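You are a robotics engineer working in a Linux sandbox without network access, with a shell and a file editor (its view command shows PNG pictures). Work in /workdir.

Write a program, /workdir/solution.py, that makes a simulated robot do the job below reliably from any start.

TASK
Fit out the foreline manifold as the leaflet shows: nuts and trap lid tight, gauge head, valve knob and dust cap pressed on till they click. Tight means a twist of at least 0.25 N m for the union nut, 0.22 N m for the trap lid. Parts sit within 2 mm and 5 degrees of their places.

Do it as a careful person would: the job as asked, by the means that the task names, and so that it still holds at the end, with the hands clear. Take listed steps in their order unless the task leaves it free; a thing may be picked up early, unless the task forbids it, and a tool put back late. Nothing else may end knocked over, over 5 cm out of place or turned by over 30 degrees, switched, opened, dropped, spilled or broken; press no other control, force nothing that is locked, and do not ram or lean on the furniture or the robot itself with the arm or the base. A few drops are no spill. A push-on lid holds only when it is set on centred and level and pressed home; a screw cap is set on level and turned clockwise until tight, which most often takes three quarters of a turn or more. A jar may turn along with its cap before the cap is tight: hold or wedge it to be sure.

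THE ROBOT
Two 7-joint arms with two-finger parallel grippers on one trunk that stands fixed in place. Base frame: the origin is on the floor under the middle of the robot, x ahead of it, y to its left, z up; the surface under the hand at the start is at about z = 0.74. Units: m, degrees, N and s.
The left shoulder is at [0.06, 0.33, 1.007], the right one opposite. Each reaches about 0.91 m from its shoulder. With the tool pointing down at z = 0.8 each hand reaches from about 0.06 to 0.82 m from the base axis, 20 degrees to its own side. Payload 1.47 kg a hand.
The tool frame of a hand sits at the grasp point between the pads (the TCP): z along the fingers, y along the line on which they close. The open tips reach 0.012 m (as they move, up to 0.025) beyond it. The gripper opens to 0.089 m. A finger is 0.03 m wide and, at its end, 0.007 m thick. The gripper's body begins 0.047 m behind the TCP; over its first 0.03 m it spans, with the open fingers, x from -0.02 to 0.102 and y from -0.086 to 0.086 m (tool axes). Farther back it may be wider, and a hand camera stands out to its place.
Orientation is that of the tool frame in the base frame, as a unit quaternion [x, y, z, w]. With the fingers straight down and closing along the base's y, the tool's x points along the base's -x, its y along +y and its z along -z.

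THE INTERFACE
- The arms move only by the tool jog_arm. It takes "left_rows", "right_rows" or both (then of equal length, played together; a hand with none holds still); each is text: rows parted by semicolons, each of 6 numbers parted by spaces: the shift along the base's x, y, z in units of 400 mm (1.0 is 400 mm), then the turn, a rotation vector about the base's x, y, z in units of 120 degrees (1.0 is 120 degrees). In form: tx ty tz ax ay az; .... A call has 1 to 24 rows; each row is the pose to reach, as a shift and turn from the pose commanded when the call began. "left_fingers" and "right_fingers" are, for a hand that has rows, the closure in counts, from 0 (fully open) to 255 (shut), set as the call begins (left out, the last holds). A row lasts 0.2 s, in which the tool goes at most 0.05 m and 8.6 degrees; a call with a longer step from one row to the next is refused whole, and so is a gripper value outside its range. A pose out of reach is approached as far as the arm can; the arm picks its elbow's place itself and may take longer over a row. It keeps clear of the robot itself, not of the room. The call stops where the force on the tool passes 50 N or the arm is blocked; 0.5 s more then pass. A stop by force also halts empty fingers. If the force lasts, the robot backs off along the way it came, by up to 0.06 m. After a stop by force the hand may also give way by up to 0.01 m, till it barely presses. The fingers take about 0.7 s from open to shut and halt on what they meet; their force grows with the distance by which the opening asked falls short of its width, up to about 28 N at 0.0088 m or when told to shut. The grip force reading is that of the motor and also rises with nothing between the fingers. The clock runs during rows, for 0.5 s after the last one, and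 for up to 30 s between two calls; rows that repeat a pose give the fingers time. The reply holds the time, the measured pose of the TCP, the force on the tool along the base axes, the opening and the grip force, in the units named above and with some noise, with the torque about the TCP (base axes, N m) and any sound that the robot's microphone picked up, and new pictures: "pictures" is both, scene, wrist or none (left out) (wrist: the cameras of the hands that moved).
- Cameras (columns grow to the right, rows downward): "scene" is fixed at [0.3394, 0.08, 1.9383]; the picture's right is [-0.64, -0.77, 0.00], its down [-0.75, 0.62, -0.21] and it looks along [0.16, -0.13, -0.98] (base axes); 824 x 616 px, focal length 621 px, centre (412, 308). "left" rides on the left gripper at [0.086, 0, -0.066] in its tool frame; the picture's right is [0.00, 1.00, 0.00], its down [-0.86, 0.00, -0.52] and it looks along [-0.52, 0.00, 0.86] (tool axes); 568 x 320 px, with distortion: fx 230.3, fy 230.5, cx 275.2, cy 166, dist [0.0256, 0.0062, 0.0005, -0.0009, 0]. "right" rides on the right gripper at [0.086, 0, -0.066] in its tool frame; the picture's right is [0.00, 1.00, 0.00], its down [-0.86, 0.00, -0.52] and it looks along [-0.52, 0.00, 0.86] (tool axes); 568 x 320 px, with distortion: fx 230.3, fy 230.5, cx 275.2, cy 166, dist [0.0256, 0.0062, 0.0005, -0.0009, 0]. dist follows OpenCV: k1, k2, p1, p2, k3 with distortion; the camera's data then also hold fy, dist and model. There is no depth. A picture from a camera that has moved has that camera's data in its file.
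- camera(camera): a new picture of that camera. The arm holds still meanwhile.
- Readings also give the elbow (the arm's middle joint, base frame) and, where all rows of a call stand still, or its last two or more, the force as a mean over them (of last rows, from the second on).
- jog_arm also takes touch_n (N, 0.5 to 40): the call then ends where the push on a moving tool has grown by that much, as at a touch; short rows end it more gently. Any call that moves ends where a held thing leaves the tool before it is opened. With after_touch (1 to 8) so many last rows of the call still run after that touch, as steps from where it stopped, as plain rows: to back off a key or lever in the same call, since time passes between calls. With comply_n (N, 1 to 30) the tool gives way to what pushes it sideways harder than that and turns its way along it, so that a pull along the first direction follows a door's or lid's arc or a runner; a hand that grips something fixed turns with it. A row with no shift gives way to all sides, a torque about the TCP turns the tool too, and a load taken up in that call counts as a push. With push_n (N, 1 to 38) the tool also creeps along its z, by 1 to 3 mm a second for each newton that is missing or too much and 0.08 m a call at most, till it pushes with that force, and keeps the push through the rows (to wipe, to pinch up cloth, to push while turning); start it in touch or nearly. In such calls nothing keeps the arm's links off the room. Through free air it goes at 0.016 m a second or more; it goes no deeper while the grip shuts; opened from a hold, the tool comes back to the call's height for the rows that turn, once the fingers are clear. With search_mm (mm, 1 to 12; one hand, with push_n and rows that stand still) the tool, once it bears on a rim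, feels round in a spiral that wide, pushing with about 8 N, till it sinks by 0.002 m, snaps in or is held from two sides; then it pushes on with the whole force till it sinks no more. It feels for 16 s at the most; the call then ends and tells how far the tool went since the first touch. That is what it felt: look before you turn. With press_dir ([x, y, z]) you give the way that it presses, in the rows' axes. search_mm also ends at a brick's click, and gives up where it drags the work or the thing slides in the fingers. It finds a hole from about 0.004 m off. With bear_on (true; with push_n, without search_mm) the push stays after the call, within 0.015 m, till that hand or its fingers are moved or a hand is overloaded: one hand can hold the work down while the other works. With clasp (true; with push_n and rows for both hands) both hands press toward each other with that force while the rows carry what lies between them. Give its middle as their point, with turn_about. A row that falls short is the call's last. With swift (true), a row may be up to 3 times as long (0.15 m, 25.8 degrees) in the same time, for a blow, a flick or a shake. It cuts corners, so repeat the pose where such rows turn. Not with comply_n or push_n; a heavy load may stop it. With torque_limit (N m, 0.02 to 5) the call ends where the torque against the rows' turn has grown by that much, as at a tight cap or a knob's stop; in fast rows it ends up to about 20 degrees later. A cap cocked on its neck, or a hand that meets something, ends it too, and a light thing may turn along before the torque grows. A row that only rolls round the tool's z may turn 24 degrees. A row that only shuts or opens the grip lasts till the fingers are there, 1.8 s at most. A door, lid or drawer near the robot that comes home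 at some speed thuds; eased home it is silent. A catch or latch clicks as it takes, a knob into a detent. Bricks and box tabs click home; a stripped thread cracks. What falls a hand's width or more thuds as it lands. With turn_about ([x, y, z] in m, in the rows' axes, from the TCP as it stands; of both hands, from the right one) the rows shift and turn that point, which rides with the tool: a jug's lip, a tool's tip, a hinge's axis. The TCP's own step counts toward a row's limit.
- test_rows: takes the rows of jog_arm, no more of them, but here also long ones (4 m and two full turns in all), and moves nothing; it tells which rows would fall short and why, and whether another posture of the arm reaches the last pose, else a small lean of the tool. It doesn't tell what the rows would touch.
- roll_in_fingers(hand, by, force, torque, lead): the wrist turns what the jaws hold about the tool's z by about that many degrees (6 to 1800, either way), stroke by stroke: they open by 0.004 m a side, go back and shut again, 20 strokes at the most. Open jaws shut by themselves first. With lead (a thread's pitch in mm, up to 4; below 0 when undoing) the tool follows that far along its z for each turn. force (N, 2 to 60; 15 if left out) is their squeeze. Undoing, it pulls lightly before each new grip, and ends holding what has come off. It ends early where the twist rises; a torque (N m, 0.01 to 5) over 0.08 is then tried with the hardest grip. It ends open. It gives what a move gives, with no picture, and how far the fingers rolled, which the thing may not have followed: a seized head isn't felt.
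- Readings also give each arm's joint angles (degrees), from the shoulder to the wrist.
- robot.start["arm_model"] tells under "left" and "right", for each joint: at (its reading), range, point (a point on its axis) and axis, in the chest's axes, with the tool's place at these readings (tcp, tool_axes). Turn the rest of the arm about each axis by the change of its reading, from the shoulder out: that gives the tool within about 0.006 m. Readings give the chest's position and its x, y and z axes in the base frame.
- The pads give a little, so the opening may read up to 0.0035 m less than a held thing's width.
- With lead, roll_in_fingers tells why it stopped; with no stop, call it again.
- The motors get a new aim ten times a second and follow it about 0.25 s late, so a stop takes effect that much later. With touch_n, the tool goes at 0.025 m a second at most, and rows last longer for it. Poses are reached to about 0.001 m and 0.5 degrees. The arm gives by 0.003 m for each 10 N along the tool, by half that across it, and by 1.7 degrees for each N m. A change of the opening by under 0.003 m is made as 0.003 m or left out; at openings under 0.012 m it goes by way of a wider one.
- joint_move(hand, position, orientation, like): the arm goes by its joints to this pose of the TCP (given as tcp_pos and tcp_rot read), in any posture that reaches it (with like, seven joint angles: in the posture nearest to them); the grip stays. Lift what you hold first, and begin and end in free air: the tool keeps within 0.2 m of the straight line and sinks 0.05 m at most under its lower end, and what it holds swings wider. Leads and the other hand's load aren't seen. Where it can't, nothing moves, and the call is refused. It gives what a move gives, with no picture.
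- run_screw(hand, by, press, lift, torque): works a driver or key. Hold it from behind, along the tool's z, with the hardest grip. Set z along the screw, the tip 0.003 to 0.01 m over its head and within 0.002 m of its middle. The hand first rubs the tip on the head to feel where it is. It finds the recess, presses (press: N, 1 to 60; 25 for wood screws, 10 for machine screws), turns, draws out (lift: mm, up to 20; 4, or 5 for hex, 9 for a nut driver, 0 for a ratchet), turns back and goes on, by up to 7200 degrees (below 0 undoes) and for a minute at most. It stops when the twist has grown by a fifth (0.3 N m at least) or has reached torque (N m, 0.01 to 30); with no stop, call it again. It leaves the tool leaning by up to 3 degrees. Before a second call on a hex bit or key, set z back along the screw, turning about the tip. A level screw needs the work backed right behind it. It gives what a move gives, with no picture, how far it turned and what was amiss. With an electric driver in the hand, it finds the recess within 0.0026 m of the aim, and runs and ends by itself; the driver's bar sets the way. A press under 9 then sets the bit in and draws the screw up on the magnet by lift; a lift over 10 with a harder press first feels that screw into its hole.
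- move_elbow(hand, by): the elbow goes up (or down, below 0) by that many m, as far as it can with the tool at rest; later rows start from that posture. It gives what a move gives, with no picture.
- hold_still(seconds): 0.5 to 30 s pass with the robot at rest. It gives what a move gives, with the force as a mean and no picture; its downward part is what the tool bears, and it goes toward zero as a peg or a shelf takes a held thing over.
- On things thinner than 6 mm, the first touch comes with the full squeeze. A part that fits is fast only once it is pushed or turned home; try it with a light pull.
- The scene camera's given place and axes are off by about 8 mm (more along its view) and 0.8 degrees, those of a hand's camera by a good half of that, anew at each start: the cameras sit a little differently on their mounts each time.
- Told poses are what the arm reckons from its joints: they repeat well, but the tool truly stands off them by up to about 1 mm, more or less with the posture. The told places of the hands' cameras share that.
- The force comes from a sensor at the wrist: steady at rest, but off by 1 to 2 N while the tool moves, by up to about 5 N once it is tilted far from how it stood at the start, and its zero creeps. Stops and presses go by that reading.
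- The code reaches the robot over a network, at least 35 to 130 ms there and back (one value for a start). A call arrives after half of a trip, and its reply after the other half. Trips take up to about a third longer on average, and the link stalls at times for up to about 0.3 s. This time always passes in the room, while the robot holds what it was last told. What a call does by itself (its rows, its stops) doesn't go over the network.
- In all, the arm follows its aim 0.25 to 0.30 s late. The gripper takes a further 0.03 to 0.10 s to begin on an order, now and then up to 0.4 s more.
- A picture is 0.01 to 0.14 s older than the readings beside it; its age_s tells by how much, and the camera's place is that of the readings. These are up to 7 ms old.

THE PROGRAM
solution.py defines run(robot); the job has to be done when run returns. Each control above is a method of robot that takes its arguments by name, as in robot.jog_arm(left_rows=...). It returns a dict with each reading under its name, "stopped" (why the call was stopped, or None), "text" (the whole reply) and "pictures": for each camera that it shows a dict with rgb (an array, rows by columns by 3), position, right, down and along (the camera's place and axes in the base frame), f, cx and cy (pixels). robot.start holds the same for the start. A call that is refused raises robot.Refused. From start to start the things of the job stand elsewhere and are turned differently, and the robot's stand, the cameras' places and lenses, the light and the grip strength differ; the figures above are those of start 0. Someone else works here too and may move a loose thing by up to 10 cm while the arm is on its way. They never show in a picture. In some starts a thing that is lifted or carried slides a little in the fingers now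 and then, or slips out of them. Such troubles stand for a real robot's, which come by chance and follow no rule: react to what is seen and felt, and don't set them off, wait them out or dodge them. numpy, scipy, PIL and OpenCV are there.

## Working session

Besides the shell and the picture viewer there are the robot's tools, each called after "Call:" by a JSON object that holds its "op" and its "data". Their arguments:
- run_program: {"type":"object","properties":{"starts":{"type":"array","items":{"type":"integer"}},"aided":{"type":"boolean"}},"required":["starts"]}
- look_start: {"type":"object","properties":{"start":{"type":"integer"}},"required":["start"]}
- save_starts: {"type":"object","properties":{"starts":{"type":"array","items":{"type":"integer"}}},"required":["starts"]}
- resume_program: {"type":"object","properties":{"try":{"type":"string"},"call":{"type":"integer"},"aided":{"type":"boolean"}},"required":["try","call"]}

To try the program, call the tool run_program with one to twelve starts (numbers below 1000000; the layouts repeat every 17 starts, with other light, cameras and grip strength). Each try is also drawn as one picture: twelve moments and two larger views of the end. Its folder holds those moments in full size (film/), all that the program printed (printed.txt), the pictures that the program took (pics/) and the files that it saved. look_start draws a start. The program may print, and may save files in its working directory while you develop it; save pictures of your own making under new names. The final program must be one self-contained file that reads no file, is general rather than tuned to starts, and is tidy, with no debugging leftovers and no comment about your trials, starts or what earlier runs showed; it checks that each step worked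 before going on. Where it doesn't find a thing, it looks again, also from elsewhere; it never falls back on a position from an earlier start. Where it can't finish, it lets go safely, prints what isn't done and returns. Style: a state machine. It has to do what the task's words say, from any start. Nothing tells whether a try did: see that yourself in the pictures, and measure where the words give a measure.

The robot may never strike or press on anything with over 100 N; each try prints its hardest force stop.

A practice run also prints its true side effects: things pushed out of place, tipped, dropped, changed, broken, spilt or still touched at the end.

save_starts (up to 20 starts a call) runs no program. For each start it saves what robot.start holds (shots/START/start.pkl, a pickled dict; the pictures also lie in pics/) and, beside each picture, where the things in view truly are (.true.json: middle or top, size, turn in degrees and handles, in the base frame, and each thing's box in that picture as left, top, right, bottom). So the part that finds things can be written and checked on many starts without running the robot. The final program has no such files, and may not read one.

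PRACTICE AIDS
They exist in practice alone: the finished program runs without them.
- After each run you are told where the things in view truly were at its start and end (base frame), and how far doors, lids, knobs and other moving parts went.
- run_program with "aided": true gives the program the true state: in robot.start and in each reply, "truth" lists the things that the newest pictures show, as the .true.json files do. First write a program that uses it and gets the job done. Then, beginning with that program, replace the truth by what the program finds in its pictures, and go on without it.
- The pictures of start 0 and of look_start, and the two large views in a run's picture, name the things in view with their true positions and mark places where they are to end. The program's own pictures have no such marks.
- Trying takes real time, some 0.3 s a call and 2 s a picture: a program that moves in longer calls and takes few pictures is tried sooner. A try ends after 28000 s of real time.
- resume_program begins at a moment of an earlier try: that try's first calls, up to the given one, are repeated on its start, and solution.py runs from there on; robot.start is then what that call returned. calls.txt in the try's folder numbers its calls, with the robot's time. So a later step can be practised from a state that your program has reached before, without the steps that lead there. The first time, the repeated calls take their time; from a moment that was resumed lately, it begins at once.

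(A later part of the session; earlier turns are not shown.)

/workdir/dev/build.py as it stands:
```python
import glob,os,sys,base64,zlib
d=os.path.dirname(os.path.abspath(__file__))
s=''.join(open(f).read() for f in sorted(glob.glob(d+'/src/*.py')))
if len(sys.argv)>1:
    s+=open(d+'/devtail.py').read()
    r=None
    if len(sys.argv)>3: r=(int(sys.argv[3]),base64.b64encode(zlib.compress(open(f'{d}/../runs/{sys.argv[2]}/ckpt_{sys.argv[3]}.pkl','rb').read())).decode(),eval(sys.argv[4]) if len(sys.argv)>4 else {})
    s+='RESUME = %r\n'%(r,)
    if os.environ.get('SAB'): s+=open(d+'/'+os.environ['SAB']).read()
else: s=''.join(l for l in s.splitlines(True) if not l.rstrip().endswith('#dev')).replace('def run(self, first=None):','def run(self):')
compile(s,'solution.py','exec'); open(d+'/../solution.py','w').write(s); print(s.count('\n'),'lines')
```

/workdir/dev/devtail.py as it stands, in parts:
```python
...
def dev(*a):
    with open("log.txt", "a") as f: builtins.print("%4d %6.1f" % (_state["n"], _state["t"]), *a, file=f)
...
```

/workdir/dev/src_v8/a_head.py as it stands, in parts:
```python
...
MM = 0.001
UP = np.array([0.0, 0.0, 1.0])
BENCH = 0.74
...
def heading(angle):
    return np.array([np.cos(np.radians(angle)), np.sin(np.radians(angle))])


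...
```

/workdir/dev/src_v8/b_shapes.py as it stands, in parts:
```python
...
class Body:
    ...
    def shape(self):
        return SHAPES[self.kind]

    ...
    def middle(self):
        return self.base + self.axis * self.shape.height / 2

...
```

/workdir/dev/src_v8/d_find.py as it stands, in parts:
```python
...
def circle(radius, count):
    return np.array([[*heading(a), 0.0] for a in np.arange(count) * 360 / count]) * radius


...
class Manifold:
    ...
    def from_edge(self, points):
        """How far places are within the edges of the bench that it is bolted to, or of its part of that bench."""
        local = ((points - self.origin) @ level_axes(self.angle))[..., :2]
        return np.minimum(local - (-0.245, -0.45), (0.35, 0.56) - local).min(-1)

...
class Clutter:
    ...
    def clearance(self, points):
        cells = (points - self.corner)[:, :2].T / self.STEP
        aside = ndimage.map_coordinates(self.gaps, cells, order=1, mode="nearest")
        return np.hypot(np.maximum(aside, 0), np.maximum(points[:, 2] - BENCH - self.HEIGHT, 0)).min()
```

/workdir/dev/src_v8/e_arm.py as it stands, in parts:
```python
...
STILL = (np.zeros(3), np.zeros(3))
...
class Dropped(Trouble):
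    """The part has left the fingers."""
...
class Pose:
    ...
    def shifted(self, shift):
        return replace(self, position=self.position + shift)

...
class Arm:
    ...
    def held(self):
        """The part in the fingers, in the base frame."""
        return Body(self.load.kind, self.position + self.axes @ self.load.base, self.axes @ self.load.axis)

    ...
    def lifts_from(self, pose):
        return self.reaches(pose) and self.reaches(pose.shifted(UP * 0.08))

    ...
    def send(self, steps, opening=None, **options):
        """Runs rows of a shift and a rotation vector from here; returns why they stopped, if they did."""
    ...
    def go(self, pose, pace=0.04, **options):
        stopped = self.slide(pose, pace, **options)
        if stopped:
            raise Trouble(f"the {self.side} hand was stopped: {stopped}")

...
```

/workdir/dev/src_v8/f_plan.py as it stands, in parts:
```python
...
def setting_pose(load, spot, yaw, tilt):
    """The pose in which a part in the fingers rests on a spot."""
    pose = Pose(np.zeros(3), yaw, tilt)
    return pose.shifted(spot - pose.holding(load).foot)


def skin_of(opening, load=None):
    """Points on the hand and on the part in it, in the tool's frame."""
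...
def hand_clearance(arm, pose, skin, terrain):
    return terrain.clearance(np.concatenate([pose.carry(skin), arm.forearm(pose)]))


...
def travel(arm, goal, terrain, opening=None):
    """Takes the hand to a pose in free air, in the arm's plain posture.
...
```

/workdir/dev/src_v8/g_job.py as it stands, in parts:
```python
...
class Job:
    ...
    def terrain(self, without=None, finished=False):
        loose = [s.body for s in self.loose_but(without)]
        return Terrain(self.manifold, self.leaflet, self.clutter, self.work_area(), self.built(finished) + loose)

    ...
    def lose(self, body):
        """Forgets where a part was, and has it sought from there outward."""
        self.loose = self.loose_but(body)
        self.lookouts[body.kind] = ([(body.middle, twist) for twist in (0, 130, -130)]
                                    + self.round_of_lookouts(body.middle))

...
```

```bash
cd /workdir/dev && cat > sab2.py <<'E'
LIMIT = 3300
_sab = {"n": 0}
def SABOTAGE(job):
    rng = _sab.setdefault("rng", np.random.default_rng(int(abs(job.scene_eye[2] * 1e4))))
    arm, body = job.arm, job.arm.held
    if _sab["n"] >= 5 or job.task.tries > 3 or rng.random() > 0.24: return
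    T = job.terrain()
    for k in range(200):
        spot = np.append(body.middle[:2] + heading(rng.uniform(0, 360)) * rng.uniform(0.01, 0.1), BENCH)
        if job.manifold.from_edge(spot) < 0.06: continue
        if T.clearance(spot + circle(body.shape.radius, 16) + UP * 0.004) < 2 * MM or T.clearance(spot[None] + UP * 0.004) < 8 * MM: continue
        pose = setting_pose(arm.load, spot + UP * rng.uniform(0.02, 0.07), arm.pose.yaw + rng.uniform(-60, 60), rng.choice([0, 20, 35, 50]))
        if arm.lifts_from(pose) and hand_clearance(arm, pose, skin_of(0.07, arm.load), T) > 6 * MM: break
    else: return
    _sab["n"] += 1
    travel(arm, pose, T); held = arm.held
    arm.send([STILL] * 2, min(arm.opening + 0.03, 0.088))
    dev("SABOTAGE drop", held.kind, held.middle, pose.tilt)
    job.spurned.pop(); job.lose(held); arm.go(pose.shifted(UP * 0.04))
    raise Dropped("SAB " + held.kind)
E
SAB=sab2.py python build.py dev
```

```text
2503 lines
```

Call:
{"op": "run_program", "data": {"starts": [152,153,154,155,156,157,158,159,160,161,162,163]}}

```text
start 152: the program ran to its end; ended at 1749 s after 956 calls; force stops 0; side effects: none; picture: runs/032_start152/film.png
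truly, at the start (base frame, m): small centring ring middle [0.537, 0.025, 0.745], turned -125.0 degrees; gauge tube middle [0.581, -0.265, 0.766], turned -125.0 degrees; small centring ring middle [0.563, -0.111, 0.745], turned -15.0 degrees; valve housing middle [0.555, -0.343, 0.763], turned 132.0 degrees; small centring ring middle [0.722, -0.192, 0.745], turned 168.0 degrees; blanking stopper middle [0.48, -0.319, 0.756], turned -76.0 degrees; small centring ring middle [0.779, 0.047, 0.745], turned -35.0 degrees; hose nozzle middle [0.825, -0.348, 0.765], turned -149.0 degrees; drying cartridge middle [0.603, 0.059, 0.763], turned 111.0 degrees; large centring ring middle [0.718, 0.206, 0.745], turned -111.0 degrees; union nut middle [0.635, 0.178, 0.752], turned 84.0 degrees; union nut middle [0.53, 0.118, 0.752], turned 4.0 degrees; union nut middle [0.524, 0.315, 0.752], turned -27.0 degrees; union nut middle [0.499, -0.228, 0.752], turned -152.0 degrees; gauge head middle [0.487, -0.08, 0.758], turned 6.0 degrees; valve knob middle [0.638, -0.417, 0.748], turned 144.0 degrees
truly, at the end (base frame, m): valve housing middle [0.675, -0.08, 0.818], turned -134.0 degrees; blanking stopper middle [0.675, -0.16, 0.811], turned -78.0 degrees; hose nozzle middle [0.676, -0.239, 0.82], turned -67.0 degrees; union nut middle [0.675, -0.16, 0.793], turned 73.0 degrees; union nut middle [0.675, 0.0, 0.793], turned 5.0 degrees; union nut middle [0.675, -0.24, 0.793], turned -45.0 degrees; union nut middle [0.675, -0.08, 0.793], turned -57.0 degrees; gauge head middle [0.675, 0.001, 0.855], turned -54.0 degrees; valve knob middle [0.675, -0.08, 0.839], turned -128.0 degrees; dust cap middle [0.676, -0.239, 0.837], turned 117.0 degrees; trap lid middle [0.675, 0.082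, 0.819], turned 111.0 degrees; yellow plug middle [0.482, 0.444, 0.746], turned 0.0 degrees
done 18;  setback: SAB small ring | setback: the gauge tube left the fingers | setback: the valve housing left the fingers | setback: SAB union nut | the manifold is fitted out

start 153: the program ran to its end; ended at 1871 s after 1033 calls; force stops 0; side effects: none; picture: runs/032_start153/film.png
truly, at the start (base frame, m): small centring ring middle [0.511, 0.255, 0.745], turned -144.0 degrees; gauge tube middle [0.76, -0.162, 0.766], turned -23.0 degrees; small centring ring middle [0.766, -0.029, 0.745], turned 54.0 degrees; valve housing middle [0.574, -0.007, 0.763], turned -149.0 degrees; small centring ring middle [0.49, -0.319, 0.745], turned 146.0 degrees; blanking stopper middle [0.873, -0.435, 0.756], turned 163.0 degrees; small centring ring middle [0.812, 0.136, 0.745], turned 20.0 degrees; hose nozzle middle [0.786, -0.273, 0.765], turned 32.0 degrees; drying cartridge middle [0.756, 0.213, 0.763], turned 0.0 degrees; large centring ring middle [0.67, 0.24, 0.745], turned 176.0 degrees; union nut middle [0.681, 0.109, 0.752], turned -176.0 degrees; union nut middle [0.506, 0.125, 0.752], turned -63.0 degrees; union nut middle [0.501, -0.065, 0.752], turned -96.0 degrees; union nut middle [0.6, 0.121, 0.752], turned 167.0 degrees; gauge head middle [0.51, -0.249, 0.758], turned 42.0 degrees; valve knob middle [0.696, -0.409, 0.748], turned 164.0 degrees
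truly, at the end (base frame, m): valve housing middle [0.675, -0.129, 0.818], turned 158.0 degrees; blanking stopper middle [0.675, -0.21, 0.811], turned -120.0 degrees; hose nozzle middle [0.675, -0.29, 0.82], turned 63.0 degrees; union nut middle [0.675, -0.29, 0.793], turned 129.0 degrees; union nut middle [0.675, -0.21, 0.793], turned -110.0 degrees; union nut middle [0.675, -0.05, 0.793], turned -75.0 degrees; union nut middle [0.675, -0.13, 0.793], turned 92.0 degrees; gauge head middle [0.676, -0.051, 0.855], turned 171.0 degrees; valve knob middle [0.675, -0.129, 0.839], turned -169.0 degrees; dust cap middle [0.675, -0.29, 0.837], turned 102.0 degrees; trap lid middle [0.675, 0.032, 0.819], turned 4.0 degrees
done 18;  setback: SAB small ring | setback: SAB gauge tube | setback: SAB union nut | setback: SAB union nut | the manifold is fitted out

start 154: the program ran to its end; ended at 1457 s after 813 calls; force stops 0; side effects: none; picture: runs/032_start154/film.png
truly, at the start (base frame, m): small centring ring middle [0.38, 0.049, 0.745], turned -70.0 degrees; gauge tube middle [0.429, -0.098, 0.766], turned -109.0 degrees; small centring ring middle [0.661, 0.209, 0.745], turned 48.0 degrees; valve housing middle [0.547, -0.291, 0.763], turned 36.0 degrees; small centring ring middle [0.67, 0.039, 0.745], turned 127.0 degrees; blanking stopper middle [0.671, -0.102, 0.756], turned -172.0 degrees; small centring ring middle [0.493, 0.09, 0.745], turned 104.0 degrees; hose nozzle middle [0.432, -0.259, 0.765], turned -135.0 degrees; drying cartridge middle [0.405, 0.357, 0.763], turned 16.0 degrees; large centring ring middle [0.494, 0.351, 0.745], turned 124.0 degrees; union nut middle [0.436, 0.249, 0.752], turned -119.0 degrees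; union nut middle [0.752, 0.382, 0.752], turned -123.0 degrees; union nut middle [0.477, 0.161, 0.752], turned -146.0 degrees; union nut middle [0.339, -0.044, 0.752], turned 50.0 degrees; gauge head middle [0.461, 0.007, 0.758], turned 116.0 degrees; valve knob middle [0.374, -0.171, 0.748], turned -133.0 degrees
truly, at the end (base frame, m): gauge tube middle [0.575, 0.101, 0.821], turned 18.0 degrees; valve housing middle [0.575, 0.02, 0.818], turned 32.0 degrees; blanking stopper middle [0.575, -0.06, 0.811], turned 139.0 degrees; hose nozzle middle [0.576, -0.141, 0.82], turned -136.0 degrees; union nut middle [0.575, -0.06, 0.793], turned -41.0 degrees; union nut middle [0.575, -0.14, 0.793], turned -77.0 degrees; union nut middle [0.575, 0.1, 0.793], turned 160.0 degrees; union nut middle [0.575, 0.02, 0.793], turned 150.0 degrees; gauge head middle [0.575, 0.101, 0.855], turned 86.0 degrees; valve knob middle [0.575, 0.02, 0.839], turned -150.0 degrees; dust cap middle [0.576, -0.141, 0.837], turned 11.0 degrees; trap lid middle [0.575, 0.182, 0.819], turned 115.0 degrees; yellow plug middle [0.382, 0.544, 0.746], turned 0.0 degrees; orange plug middle [0.424, 0.544, 0.746], turned 0.0 degrees; green plug middle [0.466, 0.544, 0.746], turned 0.0 degrees
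done 18;  setback: SAB drying cartridge | setback: SAB large ring | setback: SAB small ring | setback: SAB small ring | the manifold is fitted out

start 155: the program ran to its end; ended at 1308 s after 737 calls; force stops 0; side effects: none; picture: runs/032_start155/film.png
truly, at the start (base frame, m): small centring ring middle [0.428, 0.233, 0.745], turned 134.0 degrees; gauge tube middle [0.409, -0.179, 0.766], turned -93.0 degrees; small centring ring middle [0.339, 0.488, 0.745], turned -99.0 degrees; valve housing middle [0.338, -0.27, 0.763], turned 98.0 degrees; small centring ring middle [0.644, -0.078, 0.745], turned 103.0 degrees; blanking stopper middle [0.458, -0.308, 0.756], turned 121.0 degrees; small centring ring middle [0.625, 0.229, 0.745], turned 0.0 degrees; hose nozzle middle [0.607, 0.075, 0.765], turned 36.0 degrees; drying cartridge middle [0.584, 0.361, 0.763], turned -50.0 degrees; large centring ring middle [0.414, 0.422, 0.745], turned 93.0 degrees; union nut middle [0.354, 0.332, 0.752], turned 114.0 degrees; union nut middle [0.516, 0.497, 0.752], turned -163.0 degrees; union nut middle [0.287, 0.149, 0.752], turned -170.0 degrees; union nut middle [0.405, 0.131, 0.752], turned -148.0 degrees; gauge head middle [0.4, -0.015, 0.758], turned 77.0 degrees; valve knob middle [0.342, -0.205, 0.748], turned -103.0 degrees
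truly, at the end (base frame, m): gauge tube middle [0.525, 0.15, 0.821], turned -66.0 degrees; valve housing middle [0.525, 0.071, 0.818], turned 97.0 degrees; blanking stopper middle [0.525, -0.009, 0.811], turned -175.0 degrees; hose nozzle middle [0.525, -0.089, 0.82], turned -20.0 degrees; union nut middle [0.525, -0.01, 0.793], turned 120.0 degrees; union nut middle [0.525, -0.09, 0.793], turned 174.0 degrees; union nut middle [0.525, 0.07, 0.793], turned 75.0 degrees; union nut middle [0.525, 0.15, 0.793], turned -170.0 degrees; gauge head middle [0.525, 0.15, 0.855], turned 64.0 degrees; valve knob middle [0.525, 0.071, 0.839], turned -102.0 degrees; dust cap middle [0.525, -0.089, 0.837], turned -95.0 degrees; trap lid middle [0.525, 0.232, 0.819], turned -55.0 degrees; yellow plug middle [0.332, 0.594, 0.746], turned 0.0 degrees; orange plug middle [0.374, 0.594, 0.746], turned 0.0 degrees; green plug middle [0.416, 0.594, 0.746], turned 0.0 degrees
done 18;  setback: SAB small ring | setback: SAB small ring | setback: SAB blanking stopper | setback: SAB union nut | the manifold is fitted out

start 156: the program ran to its end; ended at 1670 s after 954 calls; force stops 0; side effects: none; picture: runs/032_start156/film.png
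truly, at the start (base frame, m): small centring ring middle [0.551, 0.142, 0.745], turned 135.0 degrees; gauge tube middle [0.617, -0.304, 0.766], turned 39.0 degrees; small centring ring middle [0.424, 0.376, 0.745], turned -42.0 degrees; valve housing middle [0.798, 0.127, 0.763], turned 81.0 degrees; small centring ring middle [0.575, 0.238, 0.745], turned -92.0 degrees; blanking stopper middle [0.429, -0.389, 0.756], turned -151.0 degrees; small centring ring middle [0.534, -0.155, 0.745], turned -178.0 degrees; hose nozzle middle [0.699, -0.107, 0.765], turned -45.0 degrees; drying cartridge middle [0.637, 0.3, 0.763], turned -137.0 degrees; large centring ring middle [0.707, -0.007, 0.745], turned -95.0 degrees; union nut middle [0.719, 0.368, 0.752], turned -54.0 degrees; union nut middle [0.464, 0.188, 0.752], turned 95.0 degrees; union nut middle [0.426, 0.076, 0.752], turned -94.0 degrees; union nut middle [0.488, -0.023, 0.752], turned -175.0 degrees; gauge head middle [0.506, -0.217, 0.758], turned -173.0 degrees; valve knob middle [0.547, -0.366, 0.748], turned 127.0 degrees
truly, at the end (base frame, m): gauge tube middle [0.626, 0.05, 0.821], turned 92.0 degrees; valve housing middle [0.626, -0.03, 0.818], turned 7.0 degrees; blanking stopper middle [0.625, -0.111, 0.811], turned -150.0 degrees; hose nozzle middle [0.626, -0.19, 0.82], turned 36.0 degrees; union nut middle [0.625, -0.19, 0.793], turned -107.0 degrees; union nut middle [0.625, -0.11, 0.793], turned 10.0 degrees; union nut middle [0.625, -0.03, 0.793], turned -124.0 degrees; union nut middle [0.625, 0.05, 0.793], turned 121.0 degrees; gauge head middle [0.626, 0.05, 0.855], turned 131.0 degrees; valve knob middle [0.626, -0.03, 0.839], turned -108.0 degrees; dust cap middle [0.626, -0.19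, 0.837], turned 167.0 degrees; trap lid middle [0.625, 0.132, 0.819], turned 120.0 degrees; yellow plug middle [0.432, 0.494, 0.746], turned 0.0 degrees; orange plug middle [0.474, 0.494, 0.746], turned 0.0 degrees
done 18;  setback: SAB large ring | setback: SAB small ring | setback: SAB union nut | setback: the union nut left the fingers | the manifold is fitted out

start 157: the program ran to its end; ended at 1985 s after 1014 calls; force stops 0; side effects: none; picture: runs/032_start157/film.png
truly, at the start (base frame, m): small centring ring middle [0.569, -0.109, 0.745], turned 101.0 degrees; gauge tube middle [0.668, -0.3, 0.766], turned -170.0 degrees; small centring ring middle [0.56, 0.189, 0.745], turned 39.0 degrees; valve housing middle [0.566, -0.208, 0.763], turned -48.0 degrees; small centring ring middle [0.493, -0.148, 0.745], turned 74.0 degrees; blanking stopper middle [0.516, -0.4, 0.756], turned 26.0 degrees; small centring ring middle [0.587, -0.301, 0.745], turned -169.0 degrees; hose nozzle middle [0.774, -0.004, 0.765], turned -138.0 degrees; drying cartridge middle [0.585, 0.348, 0.763], turned 140.0 degrees; large centring ring middle [0.785, 0.316, 0.745], turned -107.0 degrees; union nut middle [0.667, 0.311, 0.752], turned 135.0 degrees; union nut middle [0.522, 0.078, 0.752], turned -112.0 degrees; union nut middle [0.568, -0.015, 0.752], turned -84.0 degrees; union nut middle [0.779, 0.144, 0.752], turned 35.0 degrees; gauge head middle [0.497, -0.259, 0.758], turned -76.0 degrees; valve knob middle [0.597, -0.408, 0.748], turned -21.0 degrees
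truly, at the end (base frame, m): gauge tube middle [0.676, 0.05, 0.821], turned 169.0 degrees; valve housing middle [0.676, -0.03, 0.818], turned -2.0 degrees; blanking stopper middle [0.676, -0.11, 0.811], turned 24.0 degrees; hose nozzle middle [0.675, -0.191, 0.82], turned -14.0 degrees; union nut middle [0.675, -0.11, 0.793], turned 140.0 degrees; union nut middle [0.675, -0.03, 0.793], turned -136.0 degrees; union nut middle [0.675, 0.05, 0.793], turned -151.0 degrees; union nut middle [0.675, -0.19, 0.793], turned -3.0 degrees; gauge head middle [0.676, 0.05, 0.855], turned -51.0 degrees; valve knob middle [0.676, -0.03, 0.839], turned -39.0 degrees; dust cap middle [0.675, -0.191, 0.837], turned 59.0 degrees; trap lid middle [0.675, 0.132, 0.819], turned 41.0 degrees; yellow plug middle [0.482, 0.494, 0.746], turned 0.0 degrees
done 18;  setback: SAB union nut | setback: SAB valve knob | setback: the fingers shut to 0 mm on the valve knob | setback: a finger met something over the valve knob | the manifold is fitted out

start 158: the program ran to its end; ended at 1421 s after 852 calls; force stops 1, the hardest at 50 N; side effects: none; picture: runs/032_start158/film.png
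truly, at the start (base frame, m): small centring ring middle [0.736, -0.064, 0.745], turned -58.0 degrees; gauge tube middle [0.531, -0.181, 0.766], turned 149.0 degrees; small centring ring middle [0.673, 0.22, 0.745], turned 28.0 degrees; valve housing middle [0.524, -0.076, 0.763], turned 86.0 degrees; small centring ring middle [0.428, -0.011, 0.745], turned -156.0 degrees; blanking stopper middle [0.5, -0.313, 0.756], turned -4.0 degrees; small centring ring middle [0.726, 0.016, 0.745], turned 167.0 degrees; hose nozzle middle [0.426, -0.128, 0.765], turned -102.0 degrees; drying cartridge middle [0.712, 0.145, 0.763], turned -61.0 degrees; large centring ring middle [0.534, 0.189, 0.745], turned 53.0 degrees; union nut middle [0.428, 0.21, 0.752], turned -96.0 degrees; union nut middle [0.419, 0.129, 0.752], turned -100.0 degrees; union nut middle [0.532, 0.098, 0.752], turned 173.0 degrees; union nut middle [0.526, 0.296, 0.752], turned -62.0 degrees; gauge head middle [0.456, -0.207, 0.758], turned -73.0 degrees; valve knob middle [0.693, -0.261, 0.748], turned -122.0 degrees
truly, at the end (base frame, m): gauge tube middle [0.625, 0.05, 0.821], turned -144.0 degrees; valve housing middle [0.625, -0.03, 0.818], turned 137.0 degrees; blanking stopper middle [0.625, -0.11, 0.811], turned 63.0 degrees; hose nozzle middle [0.626, -0.19, 0.82], turned -101.0 degrees; union nut middle [0.625, -0.03, 0.793], turned -121.0 degrees; union nut middle [0.625, 0.05, 0.793], turned -42.0 degrees; union nut middle [0.625, -0.11, 0.793], turned 114.0 degrees; union nut middle [0.625, -0.19, 0.793], turned 6.0 degrees; gauge head middle [0.625, 0.05, 0.855], turned 11.0 degrees; valve knob middle [0.625, -0.03, 0.839], turned -149.0 degrees; dust cap middle [0.626, -0.19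, 0.837], turned -114.0 degrees; trap lid middle [0.625, 0.132, 0.819], turned 96.0 degrees; yellow plug middle [0.432, 0.494, 0.746], turned 0.0 degrees; orange plug middle [0.474, 0.494, 0.746], turned 0.0 degrees
done 18;  setback: SAB large ring | setback: SAB small ring | setback: SAB small ring | setback: SAB small ring | the manifold is fitted out

start 159: the program ran to its end; ended at 1299 s after 719 calls; force stops 0; side effects: none; picture: runs/032_start159/film.png
truly, at the start (base frame, m): small centring ring middle [0.468, 0.085, 0.745], turned -86.0 degrees; gauge tube middle [0.449, -0.388, 0.766], turned 87.0 degrees; small centring ring middle [0.706, -0.162, 0.745], turned -130.0 degrees; valve housing middle [0.527, -0.324, 0.763], turned 26.0 degrees; small centring ring middle [0.704, -0.09, 0.745], turned -127.0 degrees; blanking stopper middle [0.689, -0.234, 0.756], turned 152.0 degrees; small centring ring middle [0.494, -0.498, 0.745], turned -62.0 degrees; hose nozzle middle [0.72, -0.449, 0.765], turned -146.0 degrees; drying cartridge middle [0.673, 0.138, 0.763], turned -70.0 degrees; large centring ring middle [0.6, 0.216, 0.745], turned 166.0 degrees; union nut middle [0.516, 0.277, 0.752], turned 12.0 degrees; union nut middle [0.449, 0.006, 0.752], turned 107.0 degrees; union nut middle [0.533, 0.019, 0.752], turned -10.0 degrees; union nut middle [0.522, -0.091, 0.752], turned -43.0 degrees; gauge head middle [0.526, -0.175, 0.758], turned -9.0 degrees; valve knob middle [0.641, -0.387, 0.748], turned 170.0 degrees
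truly, at the end (base frame, m): gauge tube middle [0.626, -0.049, 0.821], turned 85.0 degrees; valve housing middle [0.625, -0.13, 0.818], turned 135.0 degrees; blanking stopper middle [0.626, -0.21, 0.811], turned -171.0 degrees; hose nozzle middle [0.626, -0.29, 0.82], turned -145.0 degrees; union nut middle [0.625, -0.29, 0.793], turned -37.0 degrees; union nut middle [0.625, -0.05, 0.793], turned 41.0 degrees; union nut middle [0.625, -0.13, 0.793], turned -72.0 degrees; union nut middle [0.625, -0.21, 0.793], turned -95.0 degrees; gauge head middle [0.626, -0.049, 0.855], turned -68.0 degrees; valve knob middle [0.625, -0.13, 0.839], turned -55.0 degrees; dust cap middle [0.626, -0.29, 0.837], turned 120.0 degrees; trap lid middle [0.625, 0.032, 0.819], turned -167.0 degrees; yellow plug middle [0.432, 0.394, 0.746], turned 0.0 degrees; orange plug middle [0.474, 0.394, 0.746], turned 0.0 degrees
done 18;  setback: SAB blanking stopper | setback: SAB dust cap | the manifold is fitted out

start 160: the program ran to its end; ended at 1089 s after 537 calls; force stops 0; side effects: vac nozzle is still touched; picture: runs/032_start160/film.png
truly, at the start (base frame, m): small centring ring middle [0.733, 0.126, 0.745], turned 5.0 degrees; gauge tube middle [0.547, -0.325, 0.766], turned 134.0 degrees; small centring ring middle [0.767, -0.104, 0.745], turned -95.0 degrees; valve housing middle [0.54, -0.25, 0.763], turned 51.0 degrees; small centring ring middle [0.591, -0.082, 0.745], turned -13.0 degrees; blanking stopper middle [0.573, -0.435, 0.756], turned -169.0 degrees; small centring ring middle [0.563, 0.008, 0.745], turned -89.0 degrees; hose nozzle middle [0.745, -0.29, 0.765], turned -95.0 degrees; drying cartridge middle [0.536, 0.256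, 0.763], turned -55.0 degrees; large centring ring middle [0.598, 0.13, 0.745], turned -56.0 degrees; union nut middle [0.621, 0.284, 0.752], turned 72.0 degrees; union nut middle [0.737, 0.225, 0.752], turned 138.0 degrees; union nut middle [0.491, -0.016, 0.752], turned -100.0 degrees; union nut middle [0.49, -0.105, 0.752], turned -178.0 degrees; gauge head middle [0.483, 0.082, 0.758], turned -100.0 degrees; valve knob middle [0.472, -0.454, 0.748], turned -150.0 degrees
truly, at the end (base frame, m): small centring ring middle [0.675, -0.21, 0.792], turned -61.0 degrees; gauge tube middle [0.621, -0.278, 0.755], turned -156.0 degrees; small centring ring middle [0.536, -0.181, 0.745], turned -8.0 degrees; valve housing middle [0.676, -0.13, 0.818], turned 22.0 degrees; small centring ring middle [0.675, -0.13, 0.792], turned 105.0 degrees; small centring ring middle [0.675, -0.05, 0.792], turned -53.0 degrees; hose nozzle middle [0.586, -0.003, 0.835], turned -137.0 degrees; drying cartridge middle [0.676, 0.032, 0.797], turned -26.0 degrees; large centring ring middle [0.675, 0.032, 0.81], turned -55.0 degrees; union nut middle [0.621, 0.284, 0.752], turned 72.0 degrees; union nut middle [0.737, 0.225, 0.752], turned 138.0 degrees; union nut middle [0.491, -0.016, 0.752], turned -100.0 degrees; union nut middle [0.49, -0.105, 0.752], turned -178.0 degrees; gauge head middle [0.483, 0.082, 0.758], turned -100.0 degrees; trap lid middle [0.675, -0.457, 0.761], turned -166.0 degrees; leaflet middle [0.92, -0.147, 0.873], turned -87.0 degrees
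done 8;  setback: the bench is not free there | setback: the bench is not free there | setback: the bench is not free there | setback: the bench is not free there | the right hand stays where it is: the bench is not free there

start 161: the program ran to its end; ended at 1709 s after 899 calls; force stops 1, the hardest at 50 N; side effects: none; picture: runs/032_start161/film.png
truly, at the start (base frame, m): small centring ring middle [0.438, 0.141, 0.745], turned 44.0 degrees; gauge tube middle [0.363, -0.397, 0.766], turned -72.0 degrees; small centring ring middle [0.248, -0.272, 0.745], turned 56.0 degrees; valve housing middle [0.346, -0.205, 0.763], turned -107.0 degrees; small centring ring middle [0.516, 0.062, 0.745], turned 57.0 degrees; blanking stopper middle [0.513, -0.146, 0.756], turned -42.0 degrees; small centring ring middle [0.239, -0.447, 0.745], turned 164.0 degrees; hose nozzle middle [0.52, -0.349, 0.765], turned -119.0 degrees; drying cartridge middle [0.321, 0.121, 0.763], turned 30.0 degrees; large centring ring middle [0.245, 0.166, 0.745], turned 83.0 degrees; union nut middle [0.557, 0.168, 0.752], turned -108.0 degrees; union nut middle [0.286, 0.032, 0.752], turned -47.0 degrees; union nut middle [0.36, 0.274, 0.752], turned 123.0 degrees; union nut middle [0.508, -0.033, 0.752], turned -94.0 degrees; gauge head middle [0.303, -0.059, 0.758], turned -13.0 degrees; valve knob middle [0.338, -0.297, 0.748], turned 27.0 degrees
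truly, at the end (base frame, m): small centring ring middle [0.425, -0.29, 0.792], turned 75.0 degrees; gauge tube middle [0.424, -0.05, 0.821], turned -70.0 degrees; small centring ring middle [0.425, -0.05, 0.792], turned -14.0 degrees; valve housing middle [0.426, -0.13, 0.818], turned -97.0 degrees; small centring ring middle [0.425, -0.13, 0.792], turned 4.0 degrees; blanking stopper middle [0.425, -0.21, 0.811], turned -118.0 degrees; hose nozzle middle [0.425, -0.289, 0.82], turned -137.0 degrees; union nut middle [0.425, -0.29, 0.793], turned -131.0 degrees; union nut middle [0.425, -0.05, 0.793], turned -100.0 degrees; union nut middle [0.425, -0.21, 0.793], turned 64.0 degrees; union nut middle [0.425, -0.13, 0.793], turned -153.0 degrees; gauge head middle [0.424, -0.05, 0.855], turned -41.0 degrees; valve knob middle [0.426, -0.13, 0.839], turned 60.0 degrees; dust cap middle [0.425, -0.289, 0.837], turned -37.0 degrees; trap lid middle [0.425, 0.032, 0.819], turned 102.0 degrees; yellow plug middle [0.232, 0.394, 0.746], turned 0.0 degrees
done 18;  setback: the small ring on the pump port does not go on | setback: SAB small ring | setback: SAB valve housing | setback: SAB blanking stopper | the manifold is fitted out

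start 162: the program ran to its end; ended at 1468 s after 812 calls; force stops 0; side effects: none; picture: runs/032_start162/film.png
truly, at the start (base frame, m): small centring ring middle [0.501, 0.239, 0.745], turned -111.0 degrees; gauge tube middle [0.479, -0.087, 0.766], turned 2.0 degrees; small centring ring middle [0.467, -0.014, 0.745], turned 161.0 degrees; valve housing middle [0.403, 0.092, 0.763], turned 163.0 degrees; small centring ring middle [0.388, -0.026, 0.745], turned -145.0 degrees; blanking stopper middle [0.399, -0.099, 0.756], turned 175.0 degrees; small centring ring middle [0.653, 0.164, 0.745], turned -104.0 degrees; hose nozzle middle [0.505, -0.197, 0.765], turned -54.0 degrees; drying cartridge middle [0.707, 0.282, 0.763], turned 49.0 degrees; large centring ring middle [0.61, 0.362, 0.745], turned 158.0 degrees; union nut middle [0.442, 0.404, 0.752], turned -113.0 degrees; union nut middle [0.487, 0.125, 0.752], turned -110.0 degrees; union nut middle [0.643, 0.048, 0.752], turned -152.0 degrees; union nut middle [0.427, 0.317, 0.752], turned 132.0 degrees; gauge head middle [0.651, -0.075, 0.758], turned -79.0 degrees; valve knob middle [0.419, -0.262, 0.748], turned -163.0 degrees
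truly, at the end (base frame, m): gauge tube middle [0.575, 0.1, 0.821], turned -48.0 degrees; valve housing middle [0.575, 0.02, 0.818], turned 162.0 degrees; blanking stopper middle [0.575, -0.06, 0.811], turned 170.0 degrees; hose nozzle middle [0.575, -0.139, 0.82], turned 30.0 degrees; union nut middle [0.575, -0.06, 0.793], turned -158.0 degrees; union nut middle [0.575, 0.1, 0.793], turned -174.0 degrees; union nut middle [0.575, 0.02, 0.793], turned -109.0 degrees; union nut middle [0.575, -0.14, 0.793], turned -175.0 degrees; gauge head middle [0.575, 0.1, 0.855], turned 67.0 degrees; valve knob middle [0.575, 0.02, 0.839], turned 165.0 degrees; dust cap middle [0.575, -0.139, 0.837], turned -125.0 degrees; trap lid middle [0.575, 0.182, 0.819], turned -34.0 degrees; yellow plug middle [0.382, 0.544, 0.746], turned 0.0 degrees; orange plug middle [0.424, 0.544, 0.746], turned 0.0 degrees; green plug middle [0.466, 0.544, 0.746], turned 0.0 degrees
done 18;  setback: SAB large ring | setback: SAB small ring | setback: the union nut left the fingers | setback: SAB union nut | the manifold is fitted out

start 163: the program ran to its end; ended at 1624 s after 934 calls; force stops 1, the hardest at 50 N; side effects: none; picture: runs/032_start163/film.png
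truly, at the start (base frame, m): small centring ring middle [0.486, 0.239, 0.745], turned 20.0 degrees; gauge tube middle [0.896, -0.318, 0.766], turned -134.0 degrees; small centring ring middle [0.759, -0.043, 0.745], turned 156.0 degrees; valve housing middle [0.574, -0.162, 0.763], turned 14.0 degrees; small centring ring middle [0.5, -0.099, 0.745], turned 19.0 degrees; blanking stopper middle [0.692, -0.447, 0.756], turned -139.0 degrees; small centring ring middle [0.593, -0.092, 0.745], turned -17.0 degrees; hose nozzle middle [0.581, -0.015, 0.765], turned 142.0 degrees; drying cartridge middle [0.756, -0.13, 0.763], turned 128.0 degrees; large centring ring middle [0.599, 0.111, 0.745], turned 9.0 degrees; union nut middle [0.734, 0.187, 0.752], turned -57.0 degrees; union nut middle [0.645, 0.205, 0.752], turned -71.0 degrees; union nut middle [0.518, 0.068, 0.752], turned -57.0 degrees; union nut middle [0.492, -0.027, 0.752], turned -71.0 degrees; gauge head middle [0.472, -0.289, 0.758], turned -157.0 degrees; valve knob middle [0.754, -0.239, 0.748], turned -159.0 degrees
truly, at the end (base frame, m): gauge tube middle [0.675, 0.0, 0.821], turned -64.0 degrees; valve housing middle [0.675, -0.08, 0.818], turned 66.0 degrees; blanking stopper middle [0.675, -0.16, 0.811], turned -140.0 degrees; hose nozzle middle [0.675, -0.24, 0.82], turned 80.0 degrees; union nut middle [0.675, -0.24, 0.793], turned -88.0 degrees; union nut middle [0.675, -0.16, 0.793], turned -111.0 degrees; union nut middle [0.675, -0.08, 0.793], turned -116.0 degrees; union nut middle [0.675, 0.0, 0.793], turned -21.0 degrees; gauge head middle [0.675, 0.0, 0.855], turned -52.0 degrees; valve knob middle [0.675, -0.08, 0.839], turned -47.0 degrees; dust cap middle [0.675, -0.24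, 0.837], turned 40.0 degrees; trap lid middle [0.675, 0.082, 0.819], turned -96.0 degrees; yellow plug middle [0.482, 0.444, 0.746], turned 0.0 degrees
done 18;  setback: SAB small ring | setback: SAB small ring | setback: SAB union nut | setback: SAB union nut | the manifold is fitted out
```

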